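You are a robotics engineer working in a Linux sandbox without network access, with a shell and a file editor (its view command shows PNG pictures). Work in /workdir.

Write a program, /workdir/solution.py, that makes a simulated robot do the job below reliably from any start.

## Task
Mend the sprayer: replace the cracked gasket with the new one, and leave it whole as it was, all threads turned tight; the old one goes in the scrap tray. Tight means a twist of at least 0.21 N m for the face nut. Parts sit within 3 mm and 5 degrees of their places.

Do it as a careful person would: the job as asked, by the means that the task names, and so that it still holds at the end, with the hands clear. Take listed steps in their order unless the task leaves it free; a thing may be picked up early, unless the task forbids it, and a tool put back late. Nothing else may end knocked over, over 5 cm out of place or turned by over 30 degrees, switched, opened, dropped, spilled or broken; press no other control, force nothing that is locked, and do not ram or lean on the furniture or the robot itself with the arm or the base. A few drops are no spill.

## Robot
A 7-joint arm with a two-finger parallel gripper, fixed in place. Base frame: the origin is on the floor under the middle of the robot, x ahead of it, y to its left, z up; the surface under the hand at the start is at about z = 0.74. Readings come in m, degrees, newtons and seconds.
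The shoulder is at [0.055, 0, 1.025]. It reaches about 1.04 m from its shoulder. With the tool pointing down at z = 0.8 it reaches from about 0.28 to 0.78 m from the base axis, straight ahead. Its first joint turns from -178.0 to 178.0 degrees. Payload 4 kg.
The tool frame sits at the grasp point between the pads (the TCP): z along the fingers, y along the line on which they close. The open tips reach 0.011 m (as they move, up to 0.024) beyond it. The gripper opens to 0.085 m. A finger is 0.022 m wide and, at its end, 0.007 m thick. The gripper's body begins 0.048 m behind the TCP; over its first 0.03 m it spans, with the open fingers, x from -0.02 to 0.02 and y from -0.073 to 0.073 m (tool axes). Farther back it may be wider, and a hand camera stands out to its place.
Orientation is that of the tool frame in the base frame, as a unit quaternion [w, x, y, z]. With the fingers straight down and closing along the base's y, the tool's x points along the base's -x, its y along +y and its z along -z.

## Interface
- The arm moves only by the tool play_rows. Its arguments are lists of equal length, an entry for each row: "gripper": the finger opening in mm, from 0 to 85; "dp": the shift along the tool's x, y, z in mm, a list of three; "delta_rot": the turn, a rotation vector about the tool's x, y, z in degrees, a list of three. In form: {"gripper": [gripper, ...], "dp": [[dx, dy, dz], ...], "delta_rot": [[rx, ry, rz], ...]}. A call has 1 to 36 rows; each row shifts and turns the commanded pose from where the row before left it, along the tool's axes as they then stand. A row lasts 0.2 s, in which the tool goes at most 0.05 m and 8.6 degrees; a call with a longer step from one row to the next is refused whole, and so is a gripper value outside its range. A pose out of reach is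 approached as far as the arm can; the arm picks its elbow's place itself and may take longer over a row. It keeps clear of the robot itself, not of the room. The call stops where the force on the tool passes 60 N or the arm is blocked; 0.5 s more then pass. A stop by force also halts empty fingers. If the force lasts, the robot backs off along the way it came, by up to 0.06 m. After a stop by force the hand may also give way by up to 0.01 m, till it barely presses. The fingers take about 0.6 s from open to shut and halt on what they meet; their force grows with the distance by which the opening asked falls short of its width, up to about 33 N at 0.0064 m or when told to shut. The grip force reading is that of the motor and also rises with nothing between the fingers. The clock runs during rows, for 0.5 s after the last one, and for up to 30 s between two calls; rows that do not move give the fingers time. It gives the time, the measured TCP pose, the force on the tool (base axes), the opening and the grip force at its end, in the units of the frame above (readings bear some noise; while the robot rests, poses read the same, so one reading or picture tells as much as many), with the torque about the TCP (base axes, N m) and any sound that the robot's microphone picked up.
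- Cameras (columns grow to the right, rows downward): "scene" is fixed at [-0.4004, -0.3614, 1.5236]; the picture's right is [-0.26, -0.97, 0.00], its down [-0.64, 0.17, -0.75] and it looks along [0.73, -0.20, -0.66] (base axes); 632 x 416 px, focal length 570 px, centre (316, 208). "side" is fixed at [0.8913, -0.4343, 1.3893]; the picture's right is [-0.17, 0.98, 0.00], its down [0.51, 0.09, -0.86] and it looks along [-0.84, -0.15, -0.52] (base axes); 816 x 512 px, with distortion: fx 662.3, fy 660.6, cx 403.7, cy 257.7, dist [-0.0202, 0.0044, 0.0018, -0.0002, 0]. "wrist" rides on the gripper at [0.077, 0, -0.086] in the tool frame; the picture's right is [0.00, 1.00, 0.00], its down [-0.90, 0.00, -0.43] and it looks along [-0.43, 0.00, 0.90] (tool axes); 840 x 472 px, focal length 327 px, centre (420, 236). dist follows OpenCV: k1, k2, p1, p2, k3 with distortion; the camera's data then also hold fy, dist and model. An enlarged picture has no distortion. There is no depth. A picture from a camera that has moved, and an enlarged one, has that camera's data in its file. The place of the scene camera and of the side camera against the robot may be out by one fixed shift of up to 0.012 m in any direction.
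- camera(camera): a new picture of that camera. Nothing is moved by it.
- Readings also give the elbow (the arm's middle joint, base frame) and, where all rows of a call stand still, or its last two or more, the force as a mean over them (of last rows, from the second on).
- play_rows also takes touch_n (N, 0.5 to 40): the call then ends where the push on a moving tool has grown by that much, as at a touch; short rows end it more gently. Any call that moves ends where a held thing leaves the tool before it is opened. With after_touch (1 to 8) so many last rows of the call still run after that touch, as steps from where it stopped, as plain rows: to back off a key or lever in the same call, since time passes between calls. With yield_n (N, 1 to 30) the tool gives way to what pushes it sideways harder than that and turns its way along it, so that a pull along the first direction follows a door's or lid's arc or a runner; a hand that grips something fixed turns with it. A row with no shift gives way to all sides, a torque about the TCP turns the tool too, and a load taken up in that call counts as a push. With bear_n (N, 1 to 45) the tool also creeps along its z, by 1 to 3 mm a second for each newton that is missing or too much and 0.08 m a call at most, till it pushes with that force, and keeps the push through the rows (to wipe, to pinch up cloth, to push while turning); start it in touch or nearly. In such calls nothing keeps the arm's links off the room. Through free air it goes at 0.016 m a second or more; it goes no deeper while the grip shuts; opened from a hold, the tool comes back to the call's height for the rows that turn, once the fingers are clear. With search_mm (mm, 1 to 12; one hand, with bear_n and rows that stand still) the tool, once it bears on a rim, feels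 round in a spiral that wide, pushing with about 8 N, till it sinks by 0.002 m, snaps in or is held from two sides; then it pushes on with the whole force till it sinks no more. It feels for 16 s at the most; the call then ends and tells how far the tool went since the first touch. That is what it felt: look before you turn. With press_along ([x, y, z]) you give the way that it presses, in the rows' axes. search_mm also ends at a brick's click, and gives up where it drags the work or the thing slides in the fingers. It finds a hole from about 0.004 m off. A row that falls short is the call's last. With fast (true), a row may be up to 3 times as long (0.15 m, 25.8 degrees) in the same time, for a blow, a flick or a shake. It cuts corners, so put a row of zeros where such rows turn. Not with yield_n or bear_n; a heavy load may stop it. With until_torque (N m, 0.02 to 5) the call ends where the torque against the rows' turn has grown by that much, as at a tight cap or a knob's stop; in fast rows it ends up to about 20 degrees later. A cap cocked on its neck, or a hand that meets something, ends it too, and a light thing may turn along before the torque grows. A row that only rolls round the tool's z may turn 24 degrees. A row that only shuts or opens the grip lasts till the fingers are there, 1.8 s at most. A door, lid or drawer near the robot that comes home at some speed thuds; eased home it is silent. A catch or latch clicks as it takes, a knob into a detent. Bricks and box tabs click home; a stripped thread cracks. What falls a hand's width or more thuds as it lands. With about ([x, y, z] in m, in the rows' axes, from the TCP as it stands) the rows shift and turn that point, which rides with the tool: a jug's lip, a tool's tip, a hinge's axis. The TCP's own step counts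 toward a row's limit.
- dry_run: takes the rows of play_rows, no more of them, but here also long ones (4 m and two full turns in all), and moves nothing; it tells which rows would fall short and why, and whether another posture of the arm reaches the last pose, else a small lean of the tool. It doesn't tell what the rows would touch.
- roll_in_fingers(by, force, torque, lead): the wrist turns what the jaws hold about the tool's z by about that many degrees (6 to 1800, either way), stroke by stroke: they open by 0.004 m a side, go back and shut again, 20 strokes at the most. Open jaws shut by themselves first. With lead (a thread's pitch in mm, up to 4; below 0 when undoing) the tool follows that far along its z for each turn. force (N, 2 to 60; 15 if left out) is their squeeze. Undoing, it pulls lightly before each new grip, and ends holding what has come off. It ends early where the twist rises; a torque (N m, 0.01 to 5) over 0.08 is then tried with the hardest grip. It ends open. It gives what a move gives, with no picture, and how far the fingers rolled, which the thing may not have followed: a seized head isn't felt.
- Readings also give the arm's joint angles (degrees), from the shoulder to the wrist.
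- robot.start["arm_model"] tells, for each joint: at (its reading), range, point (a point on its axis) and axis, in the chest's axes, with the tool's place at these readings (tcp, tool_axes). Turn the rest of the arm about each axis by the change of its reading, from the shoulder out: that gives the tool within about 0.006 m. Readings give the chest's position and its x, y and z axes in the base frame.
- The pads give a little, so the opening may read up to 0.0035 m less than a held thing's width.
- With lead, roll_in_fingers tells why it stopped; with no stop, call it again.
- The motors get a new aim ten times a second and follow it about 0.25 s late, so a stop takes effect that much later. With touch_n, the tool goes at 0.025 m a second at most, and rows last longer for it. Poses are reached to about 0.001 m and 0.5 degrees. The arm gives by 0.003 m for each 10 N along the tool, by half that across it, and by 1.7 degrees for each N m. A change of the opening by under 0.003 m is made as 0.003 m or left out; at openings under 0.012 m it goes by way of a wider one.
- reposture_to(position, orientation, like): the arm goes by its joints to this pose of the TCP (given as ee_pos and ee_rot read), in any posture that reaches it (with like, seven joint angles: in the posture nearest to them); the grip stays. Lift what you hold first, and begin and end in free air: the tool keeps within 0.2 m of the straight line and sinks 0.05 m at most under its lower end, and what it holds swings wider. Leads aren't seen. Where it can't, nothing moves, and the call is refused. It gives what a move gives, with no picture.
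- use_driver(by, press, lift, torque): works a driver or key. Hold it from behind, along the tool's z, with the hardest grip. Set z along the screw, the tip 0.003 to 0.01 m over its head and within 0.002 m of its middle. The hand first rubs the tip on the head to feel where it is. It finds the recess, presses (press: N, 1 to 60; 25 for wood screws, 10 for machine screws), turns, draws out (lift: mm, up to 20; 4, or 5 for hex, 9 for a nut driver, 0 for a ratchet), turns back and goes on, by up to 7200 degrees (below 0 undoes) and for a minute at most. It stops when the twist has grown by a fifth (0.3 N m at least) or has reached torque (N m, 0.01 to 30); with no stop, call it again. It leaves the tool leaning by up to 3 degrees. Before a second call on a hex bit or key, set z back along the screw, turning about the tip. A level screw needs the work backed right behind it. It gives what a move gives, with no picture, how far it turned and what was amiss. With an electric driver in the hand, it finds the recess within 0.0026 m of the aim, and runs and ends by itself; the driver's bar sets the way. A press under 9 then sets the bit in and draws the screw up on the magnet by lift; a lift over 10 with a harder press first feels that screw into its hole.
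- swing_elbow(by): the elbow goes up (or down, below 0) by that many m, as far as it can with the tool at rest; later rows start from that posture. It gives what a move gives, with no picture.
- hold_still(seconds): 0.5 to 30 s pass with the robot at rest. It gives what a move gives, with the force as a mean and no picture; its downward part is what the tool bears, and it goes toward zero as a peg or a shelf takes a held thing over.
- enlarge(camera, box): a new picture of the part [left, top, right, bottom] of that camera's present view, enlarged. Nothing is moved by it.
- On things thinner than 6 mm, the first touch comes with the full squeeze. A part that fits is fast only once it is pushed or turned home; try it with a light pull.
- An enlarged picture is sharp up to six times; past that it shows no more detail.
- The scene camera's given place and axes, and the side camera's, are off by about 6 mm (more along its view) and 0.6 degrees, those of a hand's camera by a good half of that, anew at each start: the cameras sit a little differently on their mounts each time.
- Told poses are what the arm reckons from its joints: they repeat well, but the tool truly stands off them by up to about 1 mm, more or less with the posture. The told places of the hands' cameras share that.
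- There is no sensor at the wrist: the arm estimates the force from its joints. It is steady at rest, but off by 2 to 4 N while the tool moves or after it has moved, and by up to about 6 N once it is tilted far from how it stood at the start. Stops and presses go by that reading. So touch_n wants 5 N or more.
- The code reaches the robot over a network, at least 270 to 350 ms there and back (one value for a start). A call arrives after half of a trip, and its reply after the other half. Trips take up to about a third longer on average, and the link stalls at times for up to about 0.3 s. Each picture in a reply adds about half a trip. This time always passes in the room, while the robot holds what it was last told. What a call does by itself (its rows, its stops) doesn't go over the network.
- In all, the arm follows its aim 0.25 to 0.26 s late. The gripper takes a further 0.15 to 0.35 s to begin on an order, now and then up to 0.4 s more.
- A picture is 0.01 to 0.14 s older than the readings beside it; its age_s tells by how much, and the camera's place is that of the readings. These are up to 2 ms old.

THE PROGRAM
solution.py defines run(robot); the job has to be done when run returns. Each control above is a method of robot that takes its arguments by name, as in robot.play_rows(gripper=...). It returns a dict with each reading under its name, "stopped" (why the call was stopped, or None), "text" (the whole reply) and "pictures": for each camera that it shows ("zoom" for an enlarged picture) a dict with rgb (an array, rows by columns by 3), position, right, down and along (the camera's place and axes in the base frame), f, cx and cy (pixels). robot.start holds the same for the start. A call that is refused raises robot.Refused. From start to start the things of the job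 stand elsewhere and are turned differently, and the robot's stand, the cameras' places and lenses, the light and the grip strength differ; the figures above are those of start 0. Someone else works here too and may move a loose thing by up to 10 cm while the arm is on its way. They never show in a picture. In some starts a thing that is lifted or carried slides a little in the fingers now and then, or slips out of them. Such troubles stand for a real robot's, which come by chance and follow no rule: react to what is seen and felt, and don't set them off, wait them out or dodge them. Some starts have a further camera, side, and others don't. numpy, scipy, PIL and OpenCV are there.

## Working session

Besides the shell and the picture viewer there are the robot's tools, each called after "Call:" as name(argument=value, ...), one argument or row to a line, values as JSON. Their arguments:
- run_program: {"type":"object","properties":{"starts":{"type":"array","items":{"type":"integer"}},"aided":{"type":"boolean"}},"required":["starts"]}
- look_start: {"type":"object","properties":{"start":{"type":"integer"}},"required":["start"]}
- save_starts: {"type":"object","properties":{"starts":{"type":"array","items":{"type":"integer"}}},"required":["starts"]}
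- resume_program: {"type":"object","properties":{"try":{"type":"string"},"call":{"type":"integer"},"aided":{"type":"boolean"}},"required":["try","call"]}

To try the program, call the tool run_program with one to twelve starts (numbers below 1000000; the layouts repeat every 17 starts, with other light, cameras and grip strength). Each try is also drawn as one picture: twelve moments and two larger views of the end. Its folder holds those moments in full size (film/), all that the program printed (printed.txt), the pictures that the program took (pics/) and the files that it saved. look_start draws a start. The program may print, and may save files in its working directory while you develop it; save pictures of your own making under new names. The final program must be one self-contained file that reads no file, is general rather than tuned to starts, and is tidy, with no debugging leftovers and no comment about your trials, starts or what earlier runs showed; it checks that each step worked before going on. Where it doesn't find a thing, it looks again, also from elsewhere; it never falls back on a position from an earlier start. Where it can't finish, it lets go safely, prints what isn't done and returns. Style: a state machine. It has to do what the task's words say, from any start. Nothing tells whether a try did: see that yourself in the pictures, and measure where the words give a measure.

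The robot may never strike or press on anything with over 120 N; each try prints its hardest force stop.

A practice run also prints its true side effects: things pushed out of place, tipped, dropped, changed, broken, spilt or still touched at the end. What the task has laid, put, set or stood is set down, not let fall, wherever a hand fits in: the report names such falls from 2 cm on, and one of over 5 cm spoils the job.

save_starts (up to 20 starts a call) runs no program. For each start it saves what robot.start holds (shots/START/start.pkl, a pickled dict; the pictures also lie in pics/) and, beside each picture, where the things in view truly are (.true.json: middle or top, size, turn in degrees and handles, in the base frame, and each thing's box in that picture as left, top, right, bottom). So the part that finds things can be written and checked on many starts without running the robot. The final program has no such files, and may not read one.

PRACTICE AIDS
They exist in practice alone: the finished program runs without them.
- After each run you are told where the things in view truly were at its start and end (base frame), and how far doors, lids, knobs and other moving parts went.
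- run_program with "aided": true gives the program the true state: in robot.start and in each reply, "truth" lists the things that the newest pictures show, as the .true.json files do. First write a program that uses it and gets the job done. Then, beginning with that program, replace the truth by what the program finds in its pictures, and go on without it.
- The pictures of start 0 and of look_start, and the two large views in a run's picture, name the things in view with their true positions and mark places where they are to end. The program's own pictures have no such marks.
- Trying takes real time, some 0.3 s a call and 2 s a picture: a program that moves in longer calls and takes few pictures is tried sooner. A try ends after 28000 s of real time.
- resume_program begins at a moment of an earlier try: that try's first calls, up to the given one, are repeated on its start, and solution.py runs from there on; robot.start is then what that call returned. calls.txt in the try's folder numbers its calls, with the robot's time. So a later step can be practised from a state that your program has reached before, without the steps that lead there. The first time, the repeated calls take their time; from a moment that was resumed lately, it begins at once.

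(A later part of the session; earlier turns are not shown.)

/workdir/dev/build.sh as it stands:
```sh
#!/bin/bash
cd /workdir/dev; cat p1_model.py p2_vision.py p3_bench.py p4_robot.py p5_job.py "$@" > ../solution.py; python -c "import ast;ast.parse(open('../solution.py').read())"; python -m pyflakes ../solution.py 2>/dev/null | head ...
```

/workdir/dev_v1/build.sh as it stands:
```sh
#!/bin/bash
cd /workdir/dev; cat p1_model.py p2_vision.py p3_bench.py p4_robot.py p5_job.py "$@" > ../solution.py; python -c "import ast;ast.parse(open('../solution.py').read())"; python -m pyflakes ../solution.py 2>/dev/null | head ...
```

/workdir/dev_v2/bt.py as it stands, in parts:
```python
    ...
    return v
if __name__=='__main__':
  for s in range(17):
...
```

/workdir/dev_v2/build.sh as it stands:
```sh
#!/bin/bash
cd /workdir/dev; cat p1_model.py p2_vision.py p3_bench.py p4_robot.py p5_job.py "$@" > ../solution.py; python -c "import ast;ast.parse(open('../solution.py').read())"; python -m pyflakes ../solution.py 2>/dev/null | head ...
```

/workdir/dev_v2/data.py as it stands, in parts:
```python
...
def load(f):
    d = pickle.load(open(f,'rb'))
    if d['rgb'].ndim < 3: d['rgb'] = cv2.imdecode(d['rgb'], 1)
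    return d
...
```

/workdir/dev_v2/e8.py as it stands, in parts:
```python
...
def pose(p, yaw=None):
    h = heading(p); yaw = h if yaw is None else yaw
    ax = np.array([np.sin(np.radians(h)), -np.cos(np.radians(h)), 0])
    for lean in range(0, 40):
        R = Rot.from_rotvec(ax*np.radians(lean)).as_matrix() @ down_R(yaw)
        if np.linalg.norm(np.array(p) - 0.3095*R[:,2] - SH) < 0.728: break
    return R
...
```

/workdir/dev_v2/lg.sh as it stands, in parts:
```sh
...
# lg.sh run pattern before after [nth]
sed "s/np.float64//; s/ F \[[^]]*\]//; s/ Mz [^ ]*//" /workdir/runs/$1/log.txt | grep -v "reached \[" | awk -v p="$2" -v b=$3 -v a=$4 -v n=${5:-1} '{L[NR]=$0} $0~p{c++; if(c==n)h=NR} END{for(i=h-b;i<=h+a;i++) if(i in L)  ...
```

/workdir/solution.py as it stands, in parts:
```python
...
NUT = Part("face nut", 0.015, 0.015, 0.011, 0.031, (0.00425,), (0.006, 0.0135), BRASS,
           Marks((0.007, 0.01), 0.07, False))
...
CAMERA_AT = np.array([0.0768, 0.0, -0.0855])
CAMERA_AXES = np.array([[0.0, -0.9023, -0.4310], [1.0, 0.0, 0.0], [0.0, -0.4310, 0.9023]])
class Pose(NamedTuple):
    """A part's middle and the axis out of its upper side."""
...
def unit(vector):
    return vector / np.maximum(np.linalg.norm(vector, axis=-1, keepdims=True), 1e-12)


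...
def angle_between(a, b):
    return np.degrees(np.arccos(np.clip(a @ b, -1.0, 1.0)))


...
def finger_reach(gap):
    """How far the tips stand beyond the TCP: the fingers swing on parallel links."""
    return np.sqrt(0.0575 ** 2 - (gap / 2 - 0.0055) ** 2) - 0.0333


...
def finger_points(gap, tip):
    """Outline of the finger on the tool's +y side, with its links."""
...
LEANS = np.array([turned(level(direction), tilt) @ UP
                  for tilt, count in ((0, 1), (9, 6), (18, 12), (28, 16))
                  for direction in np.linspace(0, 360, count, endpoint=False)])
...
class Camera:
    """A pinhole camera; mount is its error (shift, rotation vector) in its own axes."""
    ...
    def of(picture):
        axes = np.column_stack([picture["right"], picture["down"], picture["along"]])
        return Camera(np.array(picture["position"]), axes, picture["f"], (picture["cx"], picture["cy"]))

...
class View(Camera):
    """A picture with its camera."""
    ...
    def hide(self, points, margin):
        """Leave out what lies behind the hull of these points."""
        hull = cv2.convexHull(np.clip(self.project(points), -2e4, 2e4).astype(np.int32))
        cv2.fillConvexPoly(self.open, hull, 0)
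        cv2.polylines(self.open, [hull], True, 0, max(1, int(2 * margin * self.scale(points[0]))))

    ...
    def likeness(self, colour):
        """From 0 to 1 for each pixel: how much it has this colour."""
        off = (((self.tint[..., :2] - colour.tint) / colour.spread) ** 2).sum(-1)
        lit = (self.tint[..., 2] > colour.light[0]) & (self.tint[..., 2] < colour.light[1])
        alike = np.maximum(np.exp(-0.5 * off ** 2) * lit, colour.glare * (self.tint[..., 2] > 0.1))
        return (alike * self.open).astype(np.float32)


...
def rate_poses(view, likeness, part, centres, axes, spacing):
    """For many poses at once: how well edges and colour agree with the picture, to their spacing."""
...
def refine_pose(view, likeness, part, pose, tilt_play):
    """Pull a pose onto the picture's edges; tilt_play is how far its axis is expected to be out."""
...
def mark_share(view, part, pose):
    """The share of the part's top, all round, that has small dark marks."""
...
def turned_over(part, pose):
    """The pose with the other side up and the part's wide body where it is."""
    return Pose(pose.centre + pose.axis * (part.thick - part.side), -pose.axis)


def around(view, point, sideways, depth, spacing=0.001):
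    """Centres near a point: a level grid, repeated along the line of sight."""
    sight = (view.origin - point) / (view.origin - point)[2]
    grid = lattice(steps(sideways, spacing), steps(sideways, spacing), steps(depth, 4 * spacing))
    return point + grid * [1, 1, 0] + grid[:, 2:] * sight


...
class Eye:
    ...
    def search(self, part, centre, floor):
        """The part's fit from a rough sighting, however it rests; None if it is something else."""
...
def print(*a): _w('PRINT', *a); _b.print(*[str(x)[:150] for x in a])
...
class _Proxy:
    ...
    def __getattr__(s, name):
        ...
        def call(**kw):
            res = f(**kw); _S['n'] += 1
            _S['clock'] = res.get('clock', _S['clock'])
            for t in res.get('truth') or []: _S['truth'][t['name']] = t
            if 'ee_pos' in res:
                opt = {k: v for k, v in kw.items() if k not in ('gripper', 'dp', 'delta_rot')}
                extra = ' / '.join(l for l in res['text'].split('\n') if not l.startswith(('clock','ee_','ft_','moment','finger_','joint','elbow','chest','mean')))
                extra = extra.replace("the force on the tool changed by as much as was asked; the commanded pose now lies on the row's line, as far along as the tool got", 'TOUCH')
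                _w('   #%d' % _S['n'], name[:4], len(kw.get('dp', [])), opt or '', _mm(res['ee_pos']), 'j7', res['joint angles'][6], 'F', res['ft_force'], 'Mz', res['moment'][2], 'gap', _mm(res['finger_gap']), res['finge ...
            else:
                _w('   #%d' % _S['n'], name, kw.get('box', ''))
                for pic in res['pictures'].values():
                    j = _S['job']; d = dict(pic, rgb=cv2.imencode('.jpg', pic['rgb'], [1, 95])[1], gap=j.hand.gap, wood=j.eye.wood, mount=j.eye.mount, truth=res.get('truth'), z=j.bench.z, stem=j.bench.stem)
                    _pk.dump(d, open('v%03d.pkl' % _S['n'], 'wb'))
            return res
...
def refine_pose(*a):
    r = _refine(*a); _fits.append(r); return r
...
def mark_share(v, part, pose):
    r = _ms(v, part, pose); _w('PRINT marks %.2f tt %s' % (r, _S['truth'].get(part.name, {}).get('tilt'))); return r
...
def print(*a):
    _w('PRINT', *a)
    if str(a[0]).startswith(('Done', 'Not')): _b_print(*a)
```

Call:
run_program(
  starts=[61,65,68,72,73,74,75,76,77,78,79,80],
  aided=true,
)

```text
start 61: the program ran to its end; ended at 773 s after 286 calls; force stops 0; side effects: sp gasket old on the floor; sp gasket old was dropped, not set down; picture: runs/042_start61/film.png
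truly, at the start (base frame, m): new gasket middle [0.149, -0.503, 0.76], turned 141.0 degrees; spray face middle [0.3, -0.615, 0.864], turned -180.0 degrees; face nut middle [0.3, -0.615, 0.878], turned -180.0 degrees; cracked gasket middle [0.3, -0.615, 0.844], turned -180.0 degrees; scrap top [0.025, -0.691, 0.744], turned -152.0 degrees
truly, at the end (base frame, m): new gasket middle [0.149, -0.503, 0.76], turned 141.0 degrees; flow disc middle [0.492, -0.497, 0.744], turned -157.0 degrees; spray face middle [0.34, -0.368, 0.747], turned 15.0 degrees; face nut middle [0.369, -0.471, 0.747], turned -169.0 degrees; cracked gasket middle [-0.678, -0.661, 0.004], turned -38.0 degrees; scrap top [0.025, -0.691, 0.744], turned -152.0 degrees; leaflet middle [0.404, -0.797, 0.873], turned -170.0 degrees; gasket peg middle [0.149, -0.503, 0.753], turned 141.0 degrees; scrap tray middle [0.025, -0.691, 0.752], turned -152.0 degrees
Not done: the cracked gasket is not in the scrap tray; the new gasket is not fitted; the flow disc is not fitted; the spray face is not fitted; the face nut is not fitted; the nut is not tightened.

start 65: the program ran to its end; ended at 922 s after 325 calls; force stops 0; side effects: none; picture: runs/042_start65/film.png
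truly, at the start (base frame, m): new gasket middle [0.022, -0.484, 0.76], turned 165.0 degrees; flow disc middle [0.2, -0.615, 0.852], turned -180.0 degrees; spray face middle [0.2, -0.615, 0.864], turned -180.0 degrees; face nut middle [0.2, -0.615, 0.878], turned -180.0 degrees; cracked gasket middle [0.2, -0.615, 0.844], turned -180.0 degrees; scrap top [0.049, -0.699, 0.744], turned -154.0 degrees; gasket peg middle [0.022, -0.484, 0.753], turned 165.0 degrees
truly, at the end (base frame, m): new gasket middle [0.2, -0.615, 0.844], turned -178.0 degrees; flow disc middle [0.2, -0.614, 0.852], turned 175.0 degrees; spray face middle [0.2, -0.614, 0.864], turned 177.0 degrees; face nut middle [0.2, -0.615, 0.878], turned -3.0 degrees; cracked gasket middle [0.048, -0.702, 0.748], turned -172.0 degrees; scrap top [0.049, -0.7, 0.744], turned -154.0 degrees; scrap tray middle [0.049, -0.7, 0.752], turned -154.0 degrees; leaflet middle [0.092, -0.928, 0.873], turned 180.0 degrees; gasket peg middle [0.021, -0.484, 0.753], turned 165.0 degrees
Done: the sprayer is mended.

start 68: the program ran to its end; ended at 1217 s after 416 calls; force stops 0; side effects: sp nut was dropped, not set down; sp face was dropped, not set down; picture: runs/042_start68/film.png
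truly, at the start (base frame, m): new gasket middle [0.174, -0.493, 0.76], turned -171.0 degrees; flow disc middle [0.3, -0.615, 0.852], turned -180.0 degrees; spray face middle [0.3, -0.615, 0.864], turned -180.0 degrees; face nut middle [0.3, -0.615, 0.878], turned -180.0 degrees; cracked gasket middle [0.3, -0.615, 0.844], turned -180.0 degrees; scrap top [0.08, -0.679, 0.744], turned 171.0 degrees
truly, at the end (base frame, m): new gasket middle [0.3, -0.615, 0.844], turned -166.0 degrees; flow disc middle [0.3, -0.615, 0.852], turned 179.0 degrees; spray face middle [0.3, -0.616, 0.864], turned 88.0 degrees; face nut middle [0.3, -0.615, 0.878], turned 52.0 degrees; cracked gasket middle [0.079, -0.682, 0.748], turned 161.0 degrees; scrap top [0.08, -0.679, 0.744], turned 171.0 degrees; scrap tray middle [0.08, -0.679, 0.752], turned 171.0 degrees; leaflet middle [0.249, -0.9, 0.873], turned 179.0 degrees; gasket peg middle [0.174, -0.493, 0.753], turned -171.0 degrees
Done: the sprayer is mended.

start 72: the program ran to its end; ended at 977 s after 388 calls; force stops 0; side effects: sp gasket old was dropped, not set down; picture: runs/042_start72/film.png
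truly, at the start (base frame, m): new gasket middle [0.186, -0.565, 0.76], turned 160.0 degrees; flow disc middle [0.35, -0.615, 0.852], turned -180.0 degrees; spray face middle [0.35, -0.615, 0.864], turned -180.0 degrees; face nut middle [0.35, -0.615, 0.878], turned -180.0 degrees; cracked gasket middle [0.35, -0.615, 0.844], turned -180.0 degrees; scrap top [0.081, -0.702, 0.744], turned -178.0 degrees
truly, at the end (base frame, m): 
Not done: the cracked gasket is not in the scrap tray; the new gasket is not fitted; the flow disc is not fitted; the spray face is not fitted; the face nut is not fitted; the nut is not tightened.

start 73: the program ran to its end; ended at 1036 s after 380 calls; force stops 0; side effects: none; picture: runs/042_start73/film.png
truly, at the start (base frame, m): new gasket middle [0.324, -0.481, 0.76], turned -115.0 degrees; flow disc middle [0.506, -0.506, 0.852], turned -135.0 degrees; spray face middle [0.506, -0.506, 0.864], turned -135.0 degrees; face nut middle [0.506, -0.506, 0.878], turned -135.0 degrees; cracked gasket middle [0.506, -0.506, 0.844], turned -135.0 degrees; scrap top [0.366, -0.69, 0.744], turned -109.0 degrees; gasket peg middle [0.324, -0.481, 0.753], turned -115.0 degrees
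truly, at the end (base frame, m): new gasket middle [0.506, -0.506, 0.844], turned -106.0 degrees; flow disc middle [0.506, -0.506, 0.852], turned -146.0 degrees; spray face middle [0.505, -0.505, 0.864], turned -164.0 degrees; face nut middle [0.506, -0.506, 0.878], turned 44.0 degrees; cracked gasket middle [0.367, -0.69, 0.748], turned -147.0 degrees; scrap top [0.366, -0.69, 0.744], turned -109.0 degrees; scrap tray middle [0.366, -0.69, 0.752], turned -109.0 degrees; leaflet middle [0.598, -0.788, 0.873], turned -136.0 degrees; gasket peg middle [0.324, -0.481, 0.753], turned -115.0 degrees
Done: the sprayer is mended.

start 74: the program ran to its end; ended at 1395 s after 580 calls; force stops 0; side effects: none; picture: runs/042_start74/film.png
truly, at the start (base frame, m): new gasket middle [0.032, -0.564, 0.76], turned -163.0 degrees; flow disc middle [0.3, -0.615, 0.852], turned -180.0 degrees; spray face middle [0.3, -0.615, 0.864], turned -180.0 degrees; face nut middle [0.3, -0.615, 0.878], turned -180.0 degrees; cracked gasket middle [0.3, -0.615, 0.844], turned -180.0 degrees; scrap top [0.07, -0.695, 0.744], turned -180.0 degrees
truly, at the end (base frame, m): new gasket middle [0.3, -0.616, 0.844], turned -151.0 degrees; flow disc middle [0.3, -0.615, 0.852], turned -56.0 degrees; spray face middle [0.3, -0.616, 0.864], turned 159.0 degrees; face nut middle [0.3, -0.615, 0.878], turned -82.0 degrees; cracked gasket middle [0.07, -0.696, 0.748], turned 163.0 degrees; scrap top [0.07, -0.695, 0.744], turned -180.0 degrees; scrap tray middle [0.07, -0.695, 0.752], turned -180.0 degrees; gasket peg middle [0.031, -0.563, 0.753], turned -164.0 degrees; leaflet middle [0.323, -0.873, 0.873], turned 177.0 degrees
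Done: the sprayer is mended.

start 75: the program ran to its end; ended at 1252 s after 504 calls; force stops 0; side effects: none; picture: runs/042_start75/film.png
truly, at the start (base frame, m): new gasket middle [0.13, -0.492, 0.76], turned 176.0 degrees; flow disc middle [0.2, -0.615, 0.852], turned -180.0 degrees; spray face middle [0.2, -0.615, 0.864], turned -180.0 degrees; face nut middle [0.2, -0.615, 0.878], turned -180.0 degrees; cracked gasket middle [0.2, -0.615, 0.844], turned -180.0 degrees; scrap top [-0.019, -0.642, 0.744], turned -173.0 degrees; gasket peg middle [0.13, -0.492, 0.753], turned 176.0 degrees; scrap tray middle [-0.019, -0.642, 0.752], turned -173.0 degrees
truly, at the end (base frame, m): new gasket middle [0.201, -0.615, 0.844], turned 179.0 degrees; flow disc middle [0.201, -0.615, 0.852], turned -71.0 degrees; spray face middle [0.201, -0.615, 0.864], turned -180.0 degrees; face nut middle [0.2, -0.615, 0.878], turned -138.0 degrees; cracked gasket middle [-0.017, -0.644, 0.748], turned -21.0 degrees; scrap top [-0.018, -0.642, 0.744], turned -172.0 degrees; scrap tray middle [-0.018, -0.642, 0.752], turned -172.0 degrees; gasket peg middle [0.13, -0.492, 0.753], turned 176.0 degrees; leaflet middle [0.111, -0.903, 0.873], turned -178.0 degrees
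Done: the sprayer is mended.

start 76: the program ran to its end; ended at 935 s after 336 calls; force stops 0; side effects: none; picture: runs/042_start76/film.png
truly, at the start (base frame, m): new gasket middle [0.121, -0.527, 0.76], turned -165.0 degrees; flow disc middle [0.3, -0.615, 0.852], turned -180.0 degrees; spray face middle [0.3, -0.615, 0.864], turned -180.0 degrees; face nut middle [0.3, -0.615, 0.878], turned -180.0 degrees; cracked gasket middle [0.3, -0.615, 0.844], turned -180.0 degrees; scrap top [0.034, -0.69, 0.744], turned 164.0 degrees; gasket peg middle [0.121, -0.527, 0.753], turned -165.0 degrees
truly, at the end (base frame, m): new gasket middle [0.3, -0.615, 0.844], turned -151.0 degrees; flow disc middle [0.3, -0.616, 0.852], turned 16.0 degrees; spray face middle [0.3, -0.615, 0.864], turned 178.0 degrees; face nut middle [0.3, -0.615, 0.878], turned -174.0 degrees; cracked gasket middle [0.032, -0.694, 0.748], turned -51.0 degrees; scrap top [0.034, -0.69, 0.744], turned 163.0 degrees; scrap tray middle [0.034, -0.69, 0.752], turned 163.0 degrees; gasket peg middle [0.121, -0.527, 0.753], turned -165.0 degrees; leaflet middle [0.424, -0.81, 0.873], turned -171.0 degrees
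Done: the sprayer is mended.

start 77: the program ran to its end; ended at 1128 s after 439 calls; force stops 0; side effects: none; picture: runs/042_start77/film.png
truly, at the start (base frame, m): new gasket middle [-0.005, -0.545, 0.76], turned 180.0 degrees; flow disc middle [0.2, -0.615, 0.852], turned -180.0 degrees; spray face middle [0.2, -0.615, 0.864], turned -180.0 degrees; face nut middle [0.2, -0.615, 0.878], turned -180.0 degrees; cracked gasket middle [0.2, -0.615, 0.844], turned -180.0 degrees; scrap top [0.01, -0.704, 0.744], turned -164.0 degrees; gasket peg middle [-0.005, -0.545, 0.753], turned 180.0 degrees
truly, at the end (base frame, m): new gasket middle [0.2, -0.615, 0.844], turned 71.0 degrees; flow disc middle [0.2, -0.616, 0.852], turned -55.0 degrees; spray face middle [0.2, -0.616, 0.864], turned 27.0 degrees; face nut middle [0.2, -0.615, 0.878], turned -1.0 degrees; cracked gasket middle [0.01, -0.705, 0.748], turned 163.0 degrees; scrap top [0.01, -0.704, 0.744], turned -164.0 degrees; scrap tray middle [0.01, -0.704, 0.752], turned -164.0 degrees; gasket peg middle [-0.008, -0.545, 0.753], turned 179.0 degrees; leaflet middle [0.244, -0.919, 0.873], turned -173.0 degrees
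Done: the sprayer is mended.

start 78: the program ran to its end; ended at 986 s after 354 calls; force stops 0; side effects: none; picture: runs/042_start78/film.png
truly, at the start (base frame, m): new gasket middle [0.149, -0.503, 0.76], turned 141.0 degrees; flow disc middle [0.3, -0.615, 0.852], turned -180.0 degrees; spray face middle [0.3, -0.615, 0.864], turned -180.0 degrees; face nut middle [0.3, -0.615, 0.878], turned -180.0 degrees; cracked gasket middle [0.3, -0.615, 0.844], turned -180.0 degrees; scrap top [0.025, -0.691, 0.744], turned -152.0 degrees
truly, at the end (base frame, m): new gasket middle [0.3, -0.615, 0.844], turned -142.0 degrees; flow disc middle [0.3, -0.614, 0.852], turned -178.0 degrees; spray face middle [0.3, -0.615, 0.864], turned 162.0 degrees; face nut middle [0.3, -0.615, 0.878], turned -15.0 degrees; cracked gasket middle [0.027, -0.693, 0.748], turned 156.0 degrees; scrap top [0.025, -0.691, 0.744], turned -152.0 degrees; scrap tray middle [0.025, -0.691, 0.752], turned -152.0 degrees; gasket peg middle [0.149, -0.503, 0.753], turned 141.0 degrees; leaflet middle [0.404, -0.797, 0.873], turned -170.0 degrees
Done: the sprayer is mended.

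start 79: the program ran to its end; ended at 4270 s after 977 calls; force stops 0; side effects: none; picture: runs/042_start79/film.png
truly, at the start (base frame, m): new gasket middle [0.355, -0.547, 0.76], turned -103.0 degrees; flow disc middle [0.576, -0.435, 0.852], turned -135.0 degrees; spray face middle [0.576, -0.435, 0.864], turned -135.0 degrees; face nut middle [0.576, -0.435, 0.878], turned -135.0 degrees; cracked gasket middle [0.576, -0.435, 0.844], turned -135.0 degrees; scrap top [0.453, -0.669, 0.744], turned -132.0 degrees; gasket peg middle [0.355, -0.547, 0.753], turned -103.0 degrees
truly, at the end (base frame, m): 
Not done: the face nut is not fitted; the nut is not tightened.

start 80: the program ran to its end; ended at 684 s after 247 calls; force stops 0; side effects: none; picture: runs/042_start80/film.png
truly, at the start (base frame, m): new gasket middle [0.049, -0.536, 0.76], turned 152.0 degrees; flow disc middle [0.3, -0.615, 0.852], turned -180.0 degrees; spray face middle [0.3, -0.615, 0.864], turned -180.0 degrees; face nut middle [0.3, -0.615, 0.878], turned -180.0 degrees; cracked gasket middle [0.3, -0.615, 0.844], turned -180.0 degrees; scrap top [0.039, -0.733, 0.744], turned 146.0 degrees
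truly, at the end (base frame, m): new gasket middle [0.049, -0.536, 0.76], turned 152.0 degrees; flow disc middle [0.182, -0.459, 0.744], turned 155.0 degrees; spray face middle [0.394, -0.485, 0.747], turned 46.0 degrees; face nut middle [0.298, -0.455, 0.747], turned -4.0 degrees; cracked gasket middle [0.12, -0.755, 0.761], turned -18.0 degrees; scrap top [0.039, -0.733, 0.744], turned 146.0 degrees; leaflet middle [0.396, -0.863, 0.873], turned -171.0 degrees; gasket peg middle [0.049, -0.536, 0.753], turned 152.0 degrees; scrap tray middle [0.039, -0.733, 0.752], turned 146.0 degrees
Not done: the cracked gasket is not in the scrap tray; the new gasket is not fitted; the flow disc is not fitted; the spray face is not fitted; the face nut is not fitted; the nut is not tightened.
```

```bash
cd /workdir/dev && cat > ev.sh <<'E'
#!/bin/bash
for r in "$@"; do echo "== $r: $(grep PRINT ../runs/$r/log.txt | grep -v -E "rival|marks" | cut -c1-90 | sed 's/PRINT //; s/slipped out of the fingers/SLIP/; s/the //g' | awk '{t=int($1); $1=""; if($0!=p){printf "%s%s;", t, $0}; p=$0} END{print ""}' | cut -c1-${W:-900})"; done
E
chmod +x ev.sh; ./ev.sh 042_start{61,68,72,79,80}
```

```text
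== 042_start61: 324 DROP out 22;326 PARK: spray face SLIP;404 PARK: spray face does not lie where it was put;521 DROP out 30;523 SCRAP: cracked gasket SLIP;650 PICK: cracked gasket is no longer there;768 FIND: cracked gasket is nowhere to be seen;773 Not done: cracked gasket is not in scrap tray; new gasket is not;
== 042_start68: 437 DROP out 26;439 PARK: spray face SLIP;673 DROP back 55;676 FIT: spray face SLIP;745 PARK: spray face does not lie where it was put;888 DROP back 50;890 FIT: face nut SLIP;1202 TIGHTEN: nut bears 0.60 N m;1217 Done: sprayer is mended.;
== 042_start72: 275 PARK: face nut SLIP;407 PICK: fingers met something on their way to face nut;518 DROP out 48;520 PARK: flow disc SLIP;653 DROP out 18;654 SCRAP: cracked gasket SLIP;764 PICK: fingers did not close on cracked gasket;871 PICK: hand met something on its way down;972 FIND: cracked gasket is nowhere to be seen;977 Not done: cracked gasket is not in scrap tray; new gasket is not;
== 042_start79: 292 DROP out 44;294 PARK: face nut SLIP;453 DROP out 38;455 PARK: flow disc SLIP;533 DROP out 3;535 SCRAP: cracked gasket SLIP;577 PICK: fingers did not close on cracked gasket;582 RECOVER: arm fell short of its aim;610 PICK: fingers did not close on cracked gasket;696 DROP back 1;700 FIT: new gasket SLIP;828 DROP back 53;831 FIT: spray face SLIP;3897 FIT: face nut SLIP;3992 PARK: face nut SLIP;4042 PICK: face nut is no longer there;4125 PICK: fingers met something on their way to face nut;4184 PICK: face nut is no longer there;4266 FIND: too many attempts have failed;4269 Not done: face nut is not fitted; nut is not tightened.;
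== 042_start80: 322 PICK: spray face SLIP;343 DROP out 55;345 PARK: spray face SLIP;411 DROP out 29;413 PARK: flow disc SLIP;514 DROP out 0;516 SCRAP: cracked gasket SLIP;678 FIND: cracked gasket is nowhere to be seen;683 Not done: cracked gasket is not in scrap tray; new gasket is not;
```

```bash
cd /workdir/dev && awk '$1>830 && $1<1700' ../runs/042_start79/log.txt | grep -E "STATE|roll|fit .* ok" | sed 's/ F \[[^]]*\]//; s/ Mz [^ ]*//; s/np.float64//; s/  */ /g' | cut -c1-200 | head -60
```

```text
 831.1 STATE recover spray face
 834.7 STATE find spray face
 839.4 fit spray face ok e0.98 c0.99 t0.3 [477.0, -397.7, 746.0] err [50.0, -17.7, -1.0] tt 0 0.2s
 839.4 STATE pick spray face
 849.5 fit spray face ok e1.00 c1.00 t0.2 [477.1, -397.8, 746.0] err [50.1, -17.8, -1.0] tt 0 0.1s
 862.5 fit spray face ok e0.97 c0.99 t179.4 [477.1, -397.7, 745.6] err [50.1, -17.7, -1.4] tt 0 0.1s
 873.3 STATE carry spray face
 873.3 fit spray face ok e0.94 c0.98 t179.7 [477.4, -397.8, 770.9] err [50.4, -17.8, 23.9] tt 0 tool [-0.9, -0.2, 20.8] 0.1s
 873.3 STATE park spray face
 889.4 fit spray face ok e1.00 c1.00 t90.0 [335.5, -363.1, 802.0] err [-91.5, 16.9, 55.0] tt 0 tool [-0.9, -0.2, 20.8] 0.1s
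 898.3 fit spray face ok e0.98 c0.71 t90.3 [333.7, -358.5, 768.5] err [-93.3, 21.5, 21.5] tt 0 0.1s
 898.3 STATE find spray face
 907.2 fit spray face ok e0.79 c0.96 t91.8 [332.7, -359.0, 768.5] err [-94.3, 21.0, 21.5] tt 0 0.5s
 907.2 STATE pick spray face
 920.6 fit spray face ok e0.93 c0.95 t90.1 [333.7, -358.6, 767.8] err [-93.3, 21.4, 20.8] tt 0 0.1s
 931.7 STATE carry spray face
 931.7 fit spray face ok e0.95 c0.95 t90.1 [334.1, -359.2, 792.7] err [-92.9, 20.8, 45.7] tt 0 tool [1.7, -0.1, 20.6] 0.1s
 931.7 STATE park spray face
 946.6 fit spray face ok e0.98 c0.87 t0.2 [439.1, -224.8, 781.2] err [12.1, 155.2, 34.2] tt 0 tool [1.6, -0.1, 20.7] 0.1s
 955.6 fit spray face ok e1.00 c0.99 t0.0 [438.9, -225.0, 746.1] err [11.9, 155.0, -0.9] tt 0 0.1s
 955.6 STATE next spray face
 955.6 STATE find spray face
 960.8 fit spray face ok e0.99 c0.99 t0.2 [438.8, -224.6, 745.7] err [11.8, 155.4, -1.3] tt 0 0.1s
 960.8 STATE pick spray face
 968.1 fit spray face ok e0.99 c0.99 t0.1 [438.8, -224.5, 745.8] err [11.8, 155.5, -1.2] tt 0 0.1s
 979.4 STATE carry spray face
 979.4 fit spray face ok e0.99 c0.99 t0.0 [439.2, -224.0, 771.4] err [12.2, 156.0, 24.4] tt 0 tool [0.6, -0.2, 13.7] 0.1s
 979.4 STATE fit spray face
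 982.0 STATE recover spray face
 986.5 STATE find spray face
 988.1 fit spray face ok e0.99 c0.99 t0.2 [439.5, -223.5, 745.6] err [12.5, 156.5, -1.4] tt 0 0.1s
 988.1 STATE pick spray face
 995.5 fit spray face ok e0.99 c0.99 t0.2 [439.4, -223.4, 746.0] err [12.4, 156.6, -1.0] tt 0 0.1s
 1006.6 STATE carry spray face
 1006.6 fit spray face ok e0.98 c0.99 t0.5 [440.1, -223.6, 770.7] err [13.1, 156.4, 23.7] tt 0 tool [0.2, -0.2, 14.4] 0.2s
 1006.6 STATE fit spray face
 1013.4 fit spray face ok e0.94 c0.98 t0.1 [577.6, -432.8, 907.9] err [150.6, -52.8, 160.9] tt 0 tool [0.1, -0.2, 14.4] seat [0.8, 0.9, 44.8] 0.1s
 1015.1 fit spray face ok e0.95 c0.98 t0.0 [576.5, -433.9, 895.1] err [149.5, -53.9, 148.1] tt 0 tool [0.1, -0.2, 14.4] seat [-0.3, -0.2, 31.9] 0.1s
 1026.1 STATE find spray face
 1027.8 fit spray face ok e0.95 c1.00 t0.2 [576.2, -434.0, 862.6] err [149.2, -54.0, 115.6] tt 0 seat [-0.6, -0.3, -0.6] 0.1s
 1027.8 STATE next spray face
 1027.8 STATE find face nut
 1030.2 fit face nut ok e0.76 c0.50 t0.1 [526.5, -282.0, 743.3] err [0.5, 1.0, -3.7] tt 180 0.3s
 1030.2 STATE pick face nut
 1037.5 fit face nut ok e0.77 c0.91 t0.1 [526.1, -281.7, 742.3] err [0.1, 1.3, -4.7] tt 180 0.2s
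 1048.0 STATE carry face nut
 1048.0 fit face nut ok e0.79 c0.80 t0.2 [525.8, -281.2, 767.4] err [-0.2, 1.8, 20.4] tt 180 tool [-0.6, -0.2, 20.8] 0.3s
 1048.0 STATE fit face nut
 1053.2 fit face nut ok e0.78 c0.81 t0.2 [577.3, -433.7, 907.8] err [51.3, -150.7, 160.8] tt 180 tool [-0.6, -0.2, 20.8] seat [0.4, -0.0, 30.2] 0.3s
 1055.2 fit face nut ok e0.78 c0.82 t0.2 [577.2, -432.8, 895.6] err [51.2, -149.8, 148.6] tt 180 tool [-0.6, -0.2, 20.8] seat [0.3, 0.9, 18.0] 0.3s
 1057.1 fit face nut ok e0.79 c0.82 t0.2 [577.2, -433.9, 895.0] err [51.2, -150.9, 148.0] tt 180 tool [-0.6, -0.2, 20.8] seat [0.4, -0.2, 17.4] 0.2s
 1059.2 fit face nut ok e0.80 c0.82 t0.4 [576.2, -434.0, 895.6] err [50.2, -151.0, 148.6] tt 180 tool [-0.5, -0.2, 20.7] seat [-0.6, -0.3, 17.9] 0.3s
 1064.0 STATE screw face nut
 1128.5 #471 roll 0 {'by': 1080, 'lead': (1.25), 'force': 25, 'torque': 0.35} [576.0, -433.8, 900.7] j7 -160.1 gap 44.2 0.0 fingers rolled: 890.0 / strokes: 6
 1188.6 #472 roll 0 {'by': 1080, 'lead': (1.25), 'force': 25, 'torque': 0.35} [575.9, -434.3, 901.9] j7 -161.0 gap 41.9 0.1 fingers rolled: 720.0 / strokes: 5
 1249.2 #473 roll 0 {'by': 1080, 'lead': (1.25), 'force': 25, 'torque': 0.35} [575.6, -433.9, 901.8] j7 -160.6 gap 41.9 0.0 fingers rolled: 720.0 / strokes: 5
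 1309.4 #474 roll 0 {'by': 1080, 'lead': (1.25), 'force': 25, 'torque': 0.35} [576.5, -434.2, 902.4] j7 -160.8 gap 41.9 0.1 fingers rolled: 720.0 / strokes: 5
 1355.1 #475 roll 0 {'by': 1080, 'lead': (1.25), 'force': 25, 'torque': 0.35} [577.1, -435.2, 906.9] j7 10.6 gap 16.6 38.8 fingers rolled: 360.0 / strokes: 3 / stopped: the grip shut on nothing
 1358.2 fit face nut ok e0.79 c0.90 t0.2 [576.5, -433.6, 873.6] err [50.5, -150.6, 126.6] tt 180 seat [-0.4, 0.1, -4.1] 0.3s
 1358.2 STATE find face nut
```

```bash
cd /workdir/dev && awk '$1>290 && $1<450' ../runs/042_start79/log.txt | awk '/enlarge/{n=$2} /STATE|PRINT|fit face nut ok/{print n, $0}' | sed 's/  */ /g' | cut -c1-150 | head -40;  awk '$1>1350 && $1<3900' ../runs/042_start79/log.txt | grep STATE | awk '{printf "%s ", $3}' | cut -c1-600
```

```text
 290.2 STATE carry face nut
#44 290.2 fit face nut ok e0.97 c1.00 t0.3 [576.8, -433.0, 892.9] err [0.8, 2.0, -1.1] tt 0 tool [-0.6, -0.2, 20.1] seat [-0.0, 0.7, 15.3] 0.1s
#44 290.2 STATE park face nut
#44 292.0 PRINT DROP out 44
#44 294.1 PRINT PARK: the face nut slipped out of the fingers
#44 294.1 STATE recover face nut
#44 297.9 STATE find face nut
#66 328.2 fit face nut ok e0.79 c0.80 t25.8 [556.7, -390.9, 747.0] err [1.7, -0.9, -6.0] tt 154 0.6s
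#72 343.6 fit face nut ok e0.76 c0.74 t25.7 [557.1, -389.3, 747.9] err [2.1, 0.7, -5.1] tt 154 0.7s
#74 343.6 fit face nut ok e0.66 c0.92 t88.9 [407.1, -646.0, 775.0] err [-147.9, -256.0, 22.0] tt 154 0.9s
#75 343.6 fit face nut ok e0.77 c0.38 t88.5 [522.1, -444.9, 790.0] err [-32.9, -54.9, 37.0] tt 154 0.9s
#75 343.6 STATE pick face nut
#78 369.0 fit face nut ok e0.75 c0.77 t25.2 [556.7, -390.4, 748.5] err [1.7, -0.4, -4.5] tt 154 0.3s
#79 369.0 PRINT marks 0.02 tt 154
#82 380.8 STATE carry face nut
#86 380.8 fit face nut ok e0.78 c0.60 t25.8 [555.8, -388.3, 773.3] err [1.8, -0.3, -4.7] tt 154 tool [0.4, -0.3, 21.9] 0.3s
#86 380.8 STATE park face nut
#93 395.0 fit face nut ok e0.76 c0.62 t0.2 [525.7, -281.1, 781.5] err [-0.3, 1.9, -5.5] tt 180 tool [0.4, -0.2, 21.9] 0.3s
#97 404.2 fit face nut ok e0.83 c0.87 t0.2 [525.8, -281.7, 741.9] err [-0.2, 1.3, -5.1] tt 180 0.2s
#97 404.2 STATE next face nut
#97 404.2 STATE find spray face
#100 408.4 STATE pick spray face
#103 419.4 STATE carry spray face
#107 419.4 STATE park spray face
#116 435.9 STATE next spray face
#116 435.9 STATE find flow disc
#119 440.1 STATE pick flow disc
find screw unscrew carry fit screw find screw unscrew carry park next find pick carry park next find pick carry park next find pick carry park next find pick carry park next find pick carry park next find pick carry park next find pick carry park next find pick carry fit recover 
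```

```bash
cd /workdir/dev && ./build.sh >/dev/null && cat > nutdata.py <<'E'
import sys,glob,re,pickle; sys.path.insert(0,'/workdir')
from solution import *
from multiprocessing import Pool
items=[]
for f in sorted(glob.glob('/workdir/runs/0[234][0-9]_*/log.txt')):
    L=open(f).read().split('\n'); state=''
    for i,l in enumerate(L):
        if 'STATE' in l: state=l.split()[2]
        m=re.search(r'fit face nut (ok|NONE) e([\d.]+) c([\d.]+) t([\d.]+) \[([^]]*)\] err \[([^]]*)\] tt (\d+)',l)
        n=re.search(r'#(\d+) enlarge',L[i-1]) or (i>1 and 'reached' in L[i-1] and re.search(r'#(\d+) enlarge',L[i-2]))
        if m and n and state=='pick' and 'tool' not in l and 'seat' not in l or (m and n and state=='pick' and 'tool' not in l and float(m[5].split(',')[2])<800):
            e=np.array(eval(m[6])); tt=int(m[7])
            if np.hypot(*e[:2])<5 and abs(e[2])<9 and (tt<35 or tt>145): items.append((f[:-7]+'v%03d.pkl'%int(n[1]),np.array(eval(m[5]))/1000,float(m[4]),tt))
def one(it):
    f,c,t,tt=it
    try: d=pickle.load(open(f,'rb'))
    except: return None
    d['rgb']=cv2.imdecode(d['rgb'],1); v=View(d,d['wood'],d['mount'])
    told=Camera.of(d); ax=Rotation.from_matrix(told.axes@CAMERA_AXES.T).as_matrix(); pos=told.origin-ax@CAMERA_AT
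    fin=finger_points(d['gap'],finger_reach(d['gap']))
    for s in (1,-1): v.hide(pos+fin*[1,s,1]@ax.T,0.001)
    lk=v.likeness(NUT.colour)
    cs=around(v,c,0.005,0.008); A=LEANS if 5<t<175 else LEANS[:1]
    C,AX=np.repeat(cs,len(A),0),np.tile(A,(len(cs),1)); b=rate_poses(v,lk,NUT,C,AX,0.001).argmax()
    up=refine_pose(v,lk,NUT,Pose(C[b],AX[b]),3); dn=refine_pose(v,lk,NUT,turned_over(NUT,up.pose),3)
    N2=NUT._replace(circles=(0.00425,0.009)); dn2=refine_pose(v,lk,N2,turned_over(NUT,up.pose),3)
    return f,tt,up.edges,dn.edges,dn2.edges,mark_share(v,NUT,up.pose),angle_between(unit(v.origin-c),up.pose.axis),up.colour,dn.colour
if __name__=='__main__':
    R=[r for r in Pool(8).map(one,items) if r]; pickle.dump(R,open('/tmp/nut.pkl','wb'))
    U=np.array([r[2:] for r in R if r[1]<90]); print(len(U),'upright: up,dn,dn2,marks percentiles'); print(np.percentile(U,[0,5,50,95,100],axis=0).round(2)); print('max dn-up',np.sort(U[:,1]-U[:,0])[-4:].round(2),np.sort(U[:,2]-U[:,0])[-4:].round(2))
    for r in R:
        if r[1]>90: print(r[0][14:],r[1],np.round(r[2:],2))
E
nproc; python nutdata.py
```

```text
2
126 upright: up,dn,dn2,marks percentiles
[[1.100e-01 1.300e-01 9.000e-02 0.000e+00 3.400e+00 0.000e+00 0.000e+00]
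 [8.800e-01 7.300e-01 5.100e-01 0.000e+00 8.770e+00 9.200e-01 9.200e-01]
 [9.700e-01 7.700e-01 5.500e-01 0.000e+00 2.613e+01 1.000e+00 1.000e+00]
 [9.900e-01 9.100e-01 6.100e-01 1.000e-02 2.725e+01 1.000e+00 1.000e+00]
 [1.000e+00 9.700e-01 6.500e-01 1.800e-01 5.984e+01 1.000e+00 1.000e+00]]
max dn-up [0.02 0.02 0.03 0.04] [-0.03 -0.03  0.02  0.02]
029_start21/v082.pkl 180 [ 0.73  0.9   0.87  0.33 12.78  0.94  0.94]
029_start21/v092.pkl 180 [ 0.77  0.92  0.69  0.02 13.1   0.84  0.87]
029_start21/v111.pkl 180 [0.92 0.97 0.84 0.21 7.5  0.94 0.93]
029_start21/v768.pkl 180 [ 0.76  0.96  0.95  0.33 26.28  0.9   0.9 ]
029_start21/v778.pkl 180 [0.78 0.94 0.79 0.04 9.94 0.99 0.99]
029_start24/v132.pkl 180 [ 0.83  0.99  0.85  0.49 32.45  0.89  0.89]
029_start24/v159.pkl 180 [ 0.78  0.95  0.84  0.42 26.43  0.93  0.93]
029_start24/v182.pkl 180 [ 0.8   0.95  0.83  0.31 11.55  1.    1.  ]
029_start24/v237.pkl 180 [ 0.76  0.94  0.94  0.44 18.73  0.99  0.99]
029_start24/v247.pkl 180 [ 0.84  0.93  0.86  0.42 11.52  1.    1.  ]
030_start30/v414.pkl 157 [ 0.81  0.96  0.8   0.44 20.28  0.98  0.98]
030_start30/v427.pkl 157 [ 0.42  0.98  0.32  0.33 47.97  0.91  0.83]
030_start30/v453.pkl 180 [ 0.7   0.89  0.87  0.86 59.72  0.61  0.61]
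031_start35/v369.pkl 180 [ 0.84  0.99  0.85  0.51 31.35  0.88  0.88]
031_start35/v380.pkl 180 [ 0.66  0.9   0.87  0.83 58.94  0.57  0.57]
033_start44/v089.pkl 180 [ 0.81  0.98  0.88  0.47 25.8   0.91  0.91]
033_start44/v100.pkl 180 [ 0.71  0.88  0.87  0.86 58.5   0.52  0.52]
036_start65/v760.pkl 175 [ 0.86  0.98  0.93  0.43 25.98  0.93  0.91]
036_start65/v771.pkl 175 [ 0.85  0.99  0.87  0.85 50.35  0.68  0.68]
036_start68/v098.pkl 153 [ 0.74  0.94  0.91  0.32 34.05  0.73  0.72]
036_start70/v095.pkl 153 [ 0.66  0.92  0.91  0.27 30.63  0.97  0.94]
036_start70/v108.pkl 153 [0.89 0.92 0.8  0.37 9.28 1.   1.  ]
036_start71/v352.pkl 180 [ 0.71  0.94  0.93  0.48 15.03  0.98  0.98]
036_start71/v363.pkl 180 [0.76 0.86 0.84 0.24 1.12 0.97 0.97]
042_start73/v064.pkl 180 [ 0.83  0.97  0.83  0.48 24.87  0.92  0.92]
042_start73/v069.pkl 180 [0.89 0.79 0.65 0.02 1.18 0.94 0.94]
042_start74/v103.pkl 180 [ 0.84  0.99  0.86  0.47 29.47  0.89  0.89]
042_start74/v108.pkl 180 [0.95 0.98 0.96 0.35 5.05 0.99 1.  ]
042_start79/v078.pkl 154 [4.600e-01 8.800e-01 8.800e-01 2.000e-02 4.344e+01 8.800e-01 7.600e-01]
042_start79/v451.pkl 180 [ 0.79  0.99  0.85  0.44 27.79  0.91  0.91]
042_start79/v622.pkl 180 [ 0.77  0.97  0.84  0.44 27.19  0.92  0.92]
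042_start79/v698.pkl 180 [ 0.8   0.99  0.89  0.46 24.1   0.95  0.95]
042_start79/v758.pkl 180 [ 0.77  0.99  0.82  0.43 27.18  0.91  0.91]
042_start79/v800.pkl 180 [ 0.79  0.98  0.83  0.44 27.56  0.92  0.92]
042_start79/v834.pkl 180 [ 0.82  1.    0.9   0.47 24.07  0.92  0.92]
042_start79/v839.pkl 180 [ 0.83  0.97  0.86  0.82 50.86  0.68  0.68]
```

```bash
cd /workdir/dev && awk '$1>885 && $1<1030' ../runs/042_start68/log.txt | grep -E "STATE|PRINT|fit face nut ok|TOUCH|thud" | sed 's/ F \[[^]]*\]//; s/ Mz [^ ]*//; s/np.float64//; s/  */ /g' | cut -c1-130 | head -40; echo;  awk '$1>725 && $1<765' ../runs/042_start68/log.txt | grep -E "STATE|PRINT|fit |TOUCH|thud" | sed 's/ F \[[^]]*\]//; s/ Mz [^ ]*//; s/np.float64//; s/  */ /g' | cut -c1-130 | head -12
```

```text
 885.4 STATE carry face nut
 885.4 fit face nut ok e0.98 c0.99 t0.1 [357.5, -464.9, 771.3] err [0.5, 0.1, -1.7] tt 0 tool [-0.5, -0.0, 19.5] 0.1s
 885.4 STATE fit face nut
 888.2 PRINT DROP back 50
 890.9 #320 play 9 [308.5, -593.5, 926.0] j7 3.3 gap 85.3 0.0 heard: thud
 890.9 PRINT FIT: the face nut slipped out of the fingers
 890.9 STATE recover face nut
 894.7 STATE find face nut
 900.9 fit face nut ok e0.65 c0.97 t90.5 [207.6, -692.7, 749.0] err [-163.4, -397.7, 2.0] tt 0 0.9s
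 900.9 fit face nut ok e0.89 c0.50 t0.8 [372.4, -296.0, 747.9] err [1.4, -1.0, 0.9] tt 0 0.2s
 900.9 STATE pick face nut
 921.6 fit face nut ok e0.99 c1.00 t0.1 [371.6, -294.8, 746.3] err [0.6, 0.2, -0.7] tt 0 0.1s
 921.6 PRINT marks 0.00 tt 0
 932.9 STATE carry face nut
 932.9 fit face nut ok e0.99 c0.97 t0.5 [371.5, -294.2, 771.1] err [0.5, 0.8, -0.9] tt 0 tool [-0.2, -0.0, 19.7] 0.1s
 932.9 STATE fit face nut
 939.3 fit face nut ok e0.97 c0.99 t0.5 [301.9, -614.2, 907.4] err [0.9, 0.8, -1.6] tt 0 tool [-0.2, -0.0, 19.6] seat [0.8, 0.4, 3
 941.2 fit face nut ok e0.97 c1.00 t0.4 [301.6, -614.9, 895.0] err [0.6, 0.1, -1.0] tt 0 tool [-0.0, -0.0, 19.4] seat [0.5, -0.4, 
 943.0 fit face nut ok e0.96 c1.00 t0.4 [301.5, -614.8, 894.9] err [1.5, 0.2, -1.1] tt 0 tool [-0.0, -0.0, 19.5] seat [0.4, -0.2, 
 944.8 fit face nut ok e0.95 c1.00 t0.3 [299.8, -614.2, 895.0] err [0.8, 0.8, -1.0] tt 0 tool [-0.1, -0.0, 19.5] seat [-1.3, 0.4, 
 950.7 #356 play 7 {'touch_n': 6} [300.0, -614.5, 904.4] j7 3.3 gap 28.0 39.9 stopped in row 7: TOUCH
 950.7 STATE screw face nut

 725.3 STATE park spray face
 736.4 fit spray face ok e1.00 c1.00 t89.5 [334.3, -365.2, 802.1] err [1.3, 0.8, -0.9] tt 90 tool [-0.9, 0.0, 19.7] 0.1s
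 742.2 #235 play 20 {'touch_n': 6} [320.5, -375.9, 778.4] j7 -20.3 gap 57.5 39.7 stopped in row 20: TOUCH
 745.4 fit spray face NONE e0.14 c0.12 t84.0 [324.9, -380.9, 773.8] err [-34.1, 19.1, 4.8] tt 90 0.5s
 745.4 PRINT PARK: the spray face does not lie where it was put
 745.4 STATE recover spray face
 750.9 STATE find spray face
 757.8 fit spray face NONE e0.66 c0.76 t89.3 [364.7, -405.5, 769.4] err [2.7, -2.5, 0.4] tt 90 0.4s
 760.8 fit spray face NONE e0.08 c0.27 t2.2 [346.1, -406.0, 724.2] err [-15.9, -3.0, -44.8] tt 90 0.5s
 760.8 fit spray face NONE e0.08 c0.26 t27.7 [346.4, -409.1, 750.8] err [-15.6, -6.1, -18.2] tt 90 1.0s
 760.8 fit spray face ok e1.00 c0.95 t89.1 [362.6, -402.9, 767.8] err [0.6, 0.1, -1.2] tt 90 0.8s
 760.8 fit spray face NONE e0.08 c0.23 t1.0 [369.1, -391.9, 736.5] err [7.1, 11.1, -32.5] tt 90 0.5s
```

```bash
cd /workdir/dev && cat > near.py <<'E'
import sys,re
# near.py run t0 part : fits close to the truth, and accepted ones
run,t0,part=sys.argv[1],float(sys.argv[2]),sys.argv[3]; t1=float(sys.argv[4]) if len(sys.argv)>4 else 1e9
for l in open(f'/workdir/runs/{run}/log.txt'):
    try: t=float(l.split()[0])
    except: continue
    m=re.search(r'#(\d+) enlarge',l)
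    if m: n=m[1]
    if not t0<=t<=t1: continue
    m=re.search(r'fit .*'+part+r' (ok|NONE) (e\S+ c\S+ t\S+ \[[^]]*\]) err \[([^]]*)\] (tt \d+)',l)
    if m:
        e=eval(m[3]); d=(e[0]**2+e[1]**2)**.5
        if d<15 or m[1]=='ok': print(n,m[1],m[2],'off %.0f'%d,m[4])
    elif 'PRINT' in l or 'STATE pick' in l: print(l[:90].rstrip())
E
python near.py 042_start80 516 gasket | head -24; python near.py 042_start72 654 gasket | head -30
```

```text
  516.0 PRINT SCRAP: the cracked gasket slipped out of the fingers
176 ok e0.99 c1.00 t13.9 [238.2, -654.3, 749.0] off 0 tt 14
  524.1 STATE pick cracked gasket
182 ok e0.99 c1.00 t13.9 [238.1, -654.5, 749.7] off 1 tt 14
190 ok e0.91 c1.00 t14.7 [238.8, -651.7, 772.1] off 2 tt 14
  560.6 PRINT SCRAP: the cracked gasket slipped out of the fingers
200 NONE e0.47 c0.93 t6.0 [118.1, -756.7, 755.3] off 3 tt 47
200 NONE e0.62 c0.88 t39.3 [122.6, -756.2, 763.6] off 3 tt 47
200 NONE e0.32 c0.97 t91.6 [123.1, -765.3, 761.8] off 11 tt 47
207 NONE e0.38 c0.92 t2.0 [110.5, -761.0, 738.3] off 11 tt 47
207 NONE e0.59 c0.89 t41.5 [121.8, -755.8, 762.7] off 2 tt 47
207 NONE e0.35 c1.00 t90.1 [124.0, -760.2, 765.3] off 7 tt 47
214 ok e0.66 c0.79 t90.0 [230.4, -149.0, 747.7] off 616 tt 47
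226 NONE e0.35 c0.60 t1.2 [116.8, -749.1, 751.6] off 7 tt 47
226 NONE e0.36 c0.93 t32.7 [117.2, -760.2, 746.9] off 6 tt 47
226 NONE e0.39 c0.98 t85.8 [121.7, -752.2, 759.6] off 3 tt 47
232 NONE e0.27 c0.67 t6.3 [122.9, -769.7, 728.0] off 15 tt 47
232 NONE e0.30 c0.82 t30.0 [120.5, -758.8, 755.3] off 4 tt 47
232 NONE e0.56 c1.00 t92.9 [119.6, -756.0, 759.6] off 1 tt 47
240 NONE e0.33 c0.67 t1.5 [110.6, -755.4, 747.1] off 9 tt 47
  678.6 PRINT FIND: the cracked gasket is nowhere to be seen
  683.7 PRINT Not done: the cracked gasket is not in the scrap tray; the new gasket is not
  654.9 PRINT SCRAP: the cracked gasket slipped out of the fingers
252 ok e0.73 c0.97 t90.2 [234.6, -131.9, 732.7] off 127 tt 109
261 ok e0.68 c1.00 t116.4 [651.0, -19.6, 760.6] off 556 tt 113
277 ok e0.73 c0.58 t0.6 [358.9, -595.1, 859.9] off 515 tt 117
  749.8 STATE pick cracked gasket
  764.7 PRINT PICK: the fingers did not close on the cracked gasket
297 ok e0.79 c0.99 t88.4 [371.7, -651.5, 769.1] off 580 tt 180
306 ok e0.79 c0.43 t0.7 [363.0, -605.6, 853.4] off 535 tt 180
314 ok e1.00 c0.08 t89.3 [68498.6, 79984.1, -79305.5] off 105325 tt 180
316 ok e0.79 c0.96 t86.7 [177.9, -900.9, 777.0] off 775 tt 180
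  807.9 PRINT rival
  859.1 STATE pick cracked gasket
  871.3 PRINT PICK: the hand met something on its way down
359 ok e0.75 c0.74 t1.1 [363.9, -604.8, 854.7] off 535 tt 180
  972.1 PRINT FIND: the cracked gasket is nowhere to be seen
  977.1 PRINT Not done: the cracked gasket is not in the scrap tray; the new gasket is not
```

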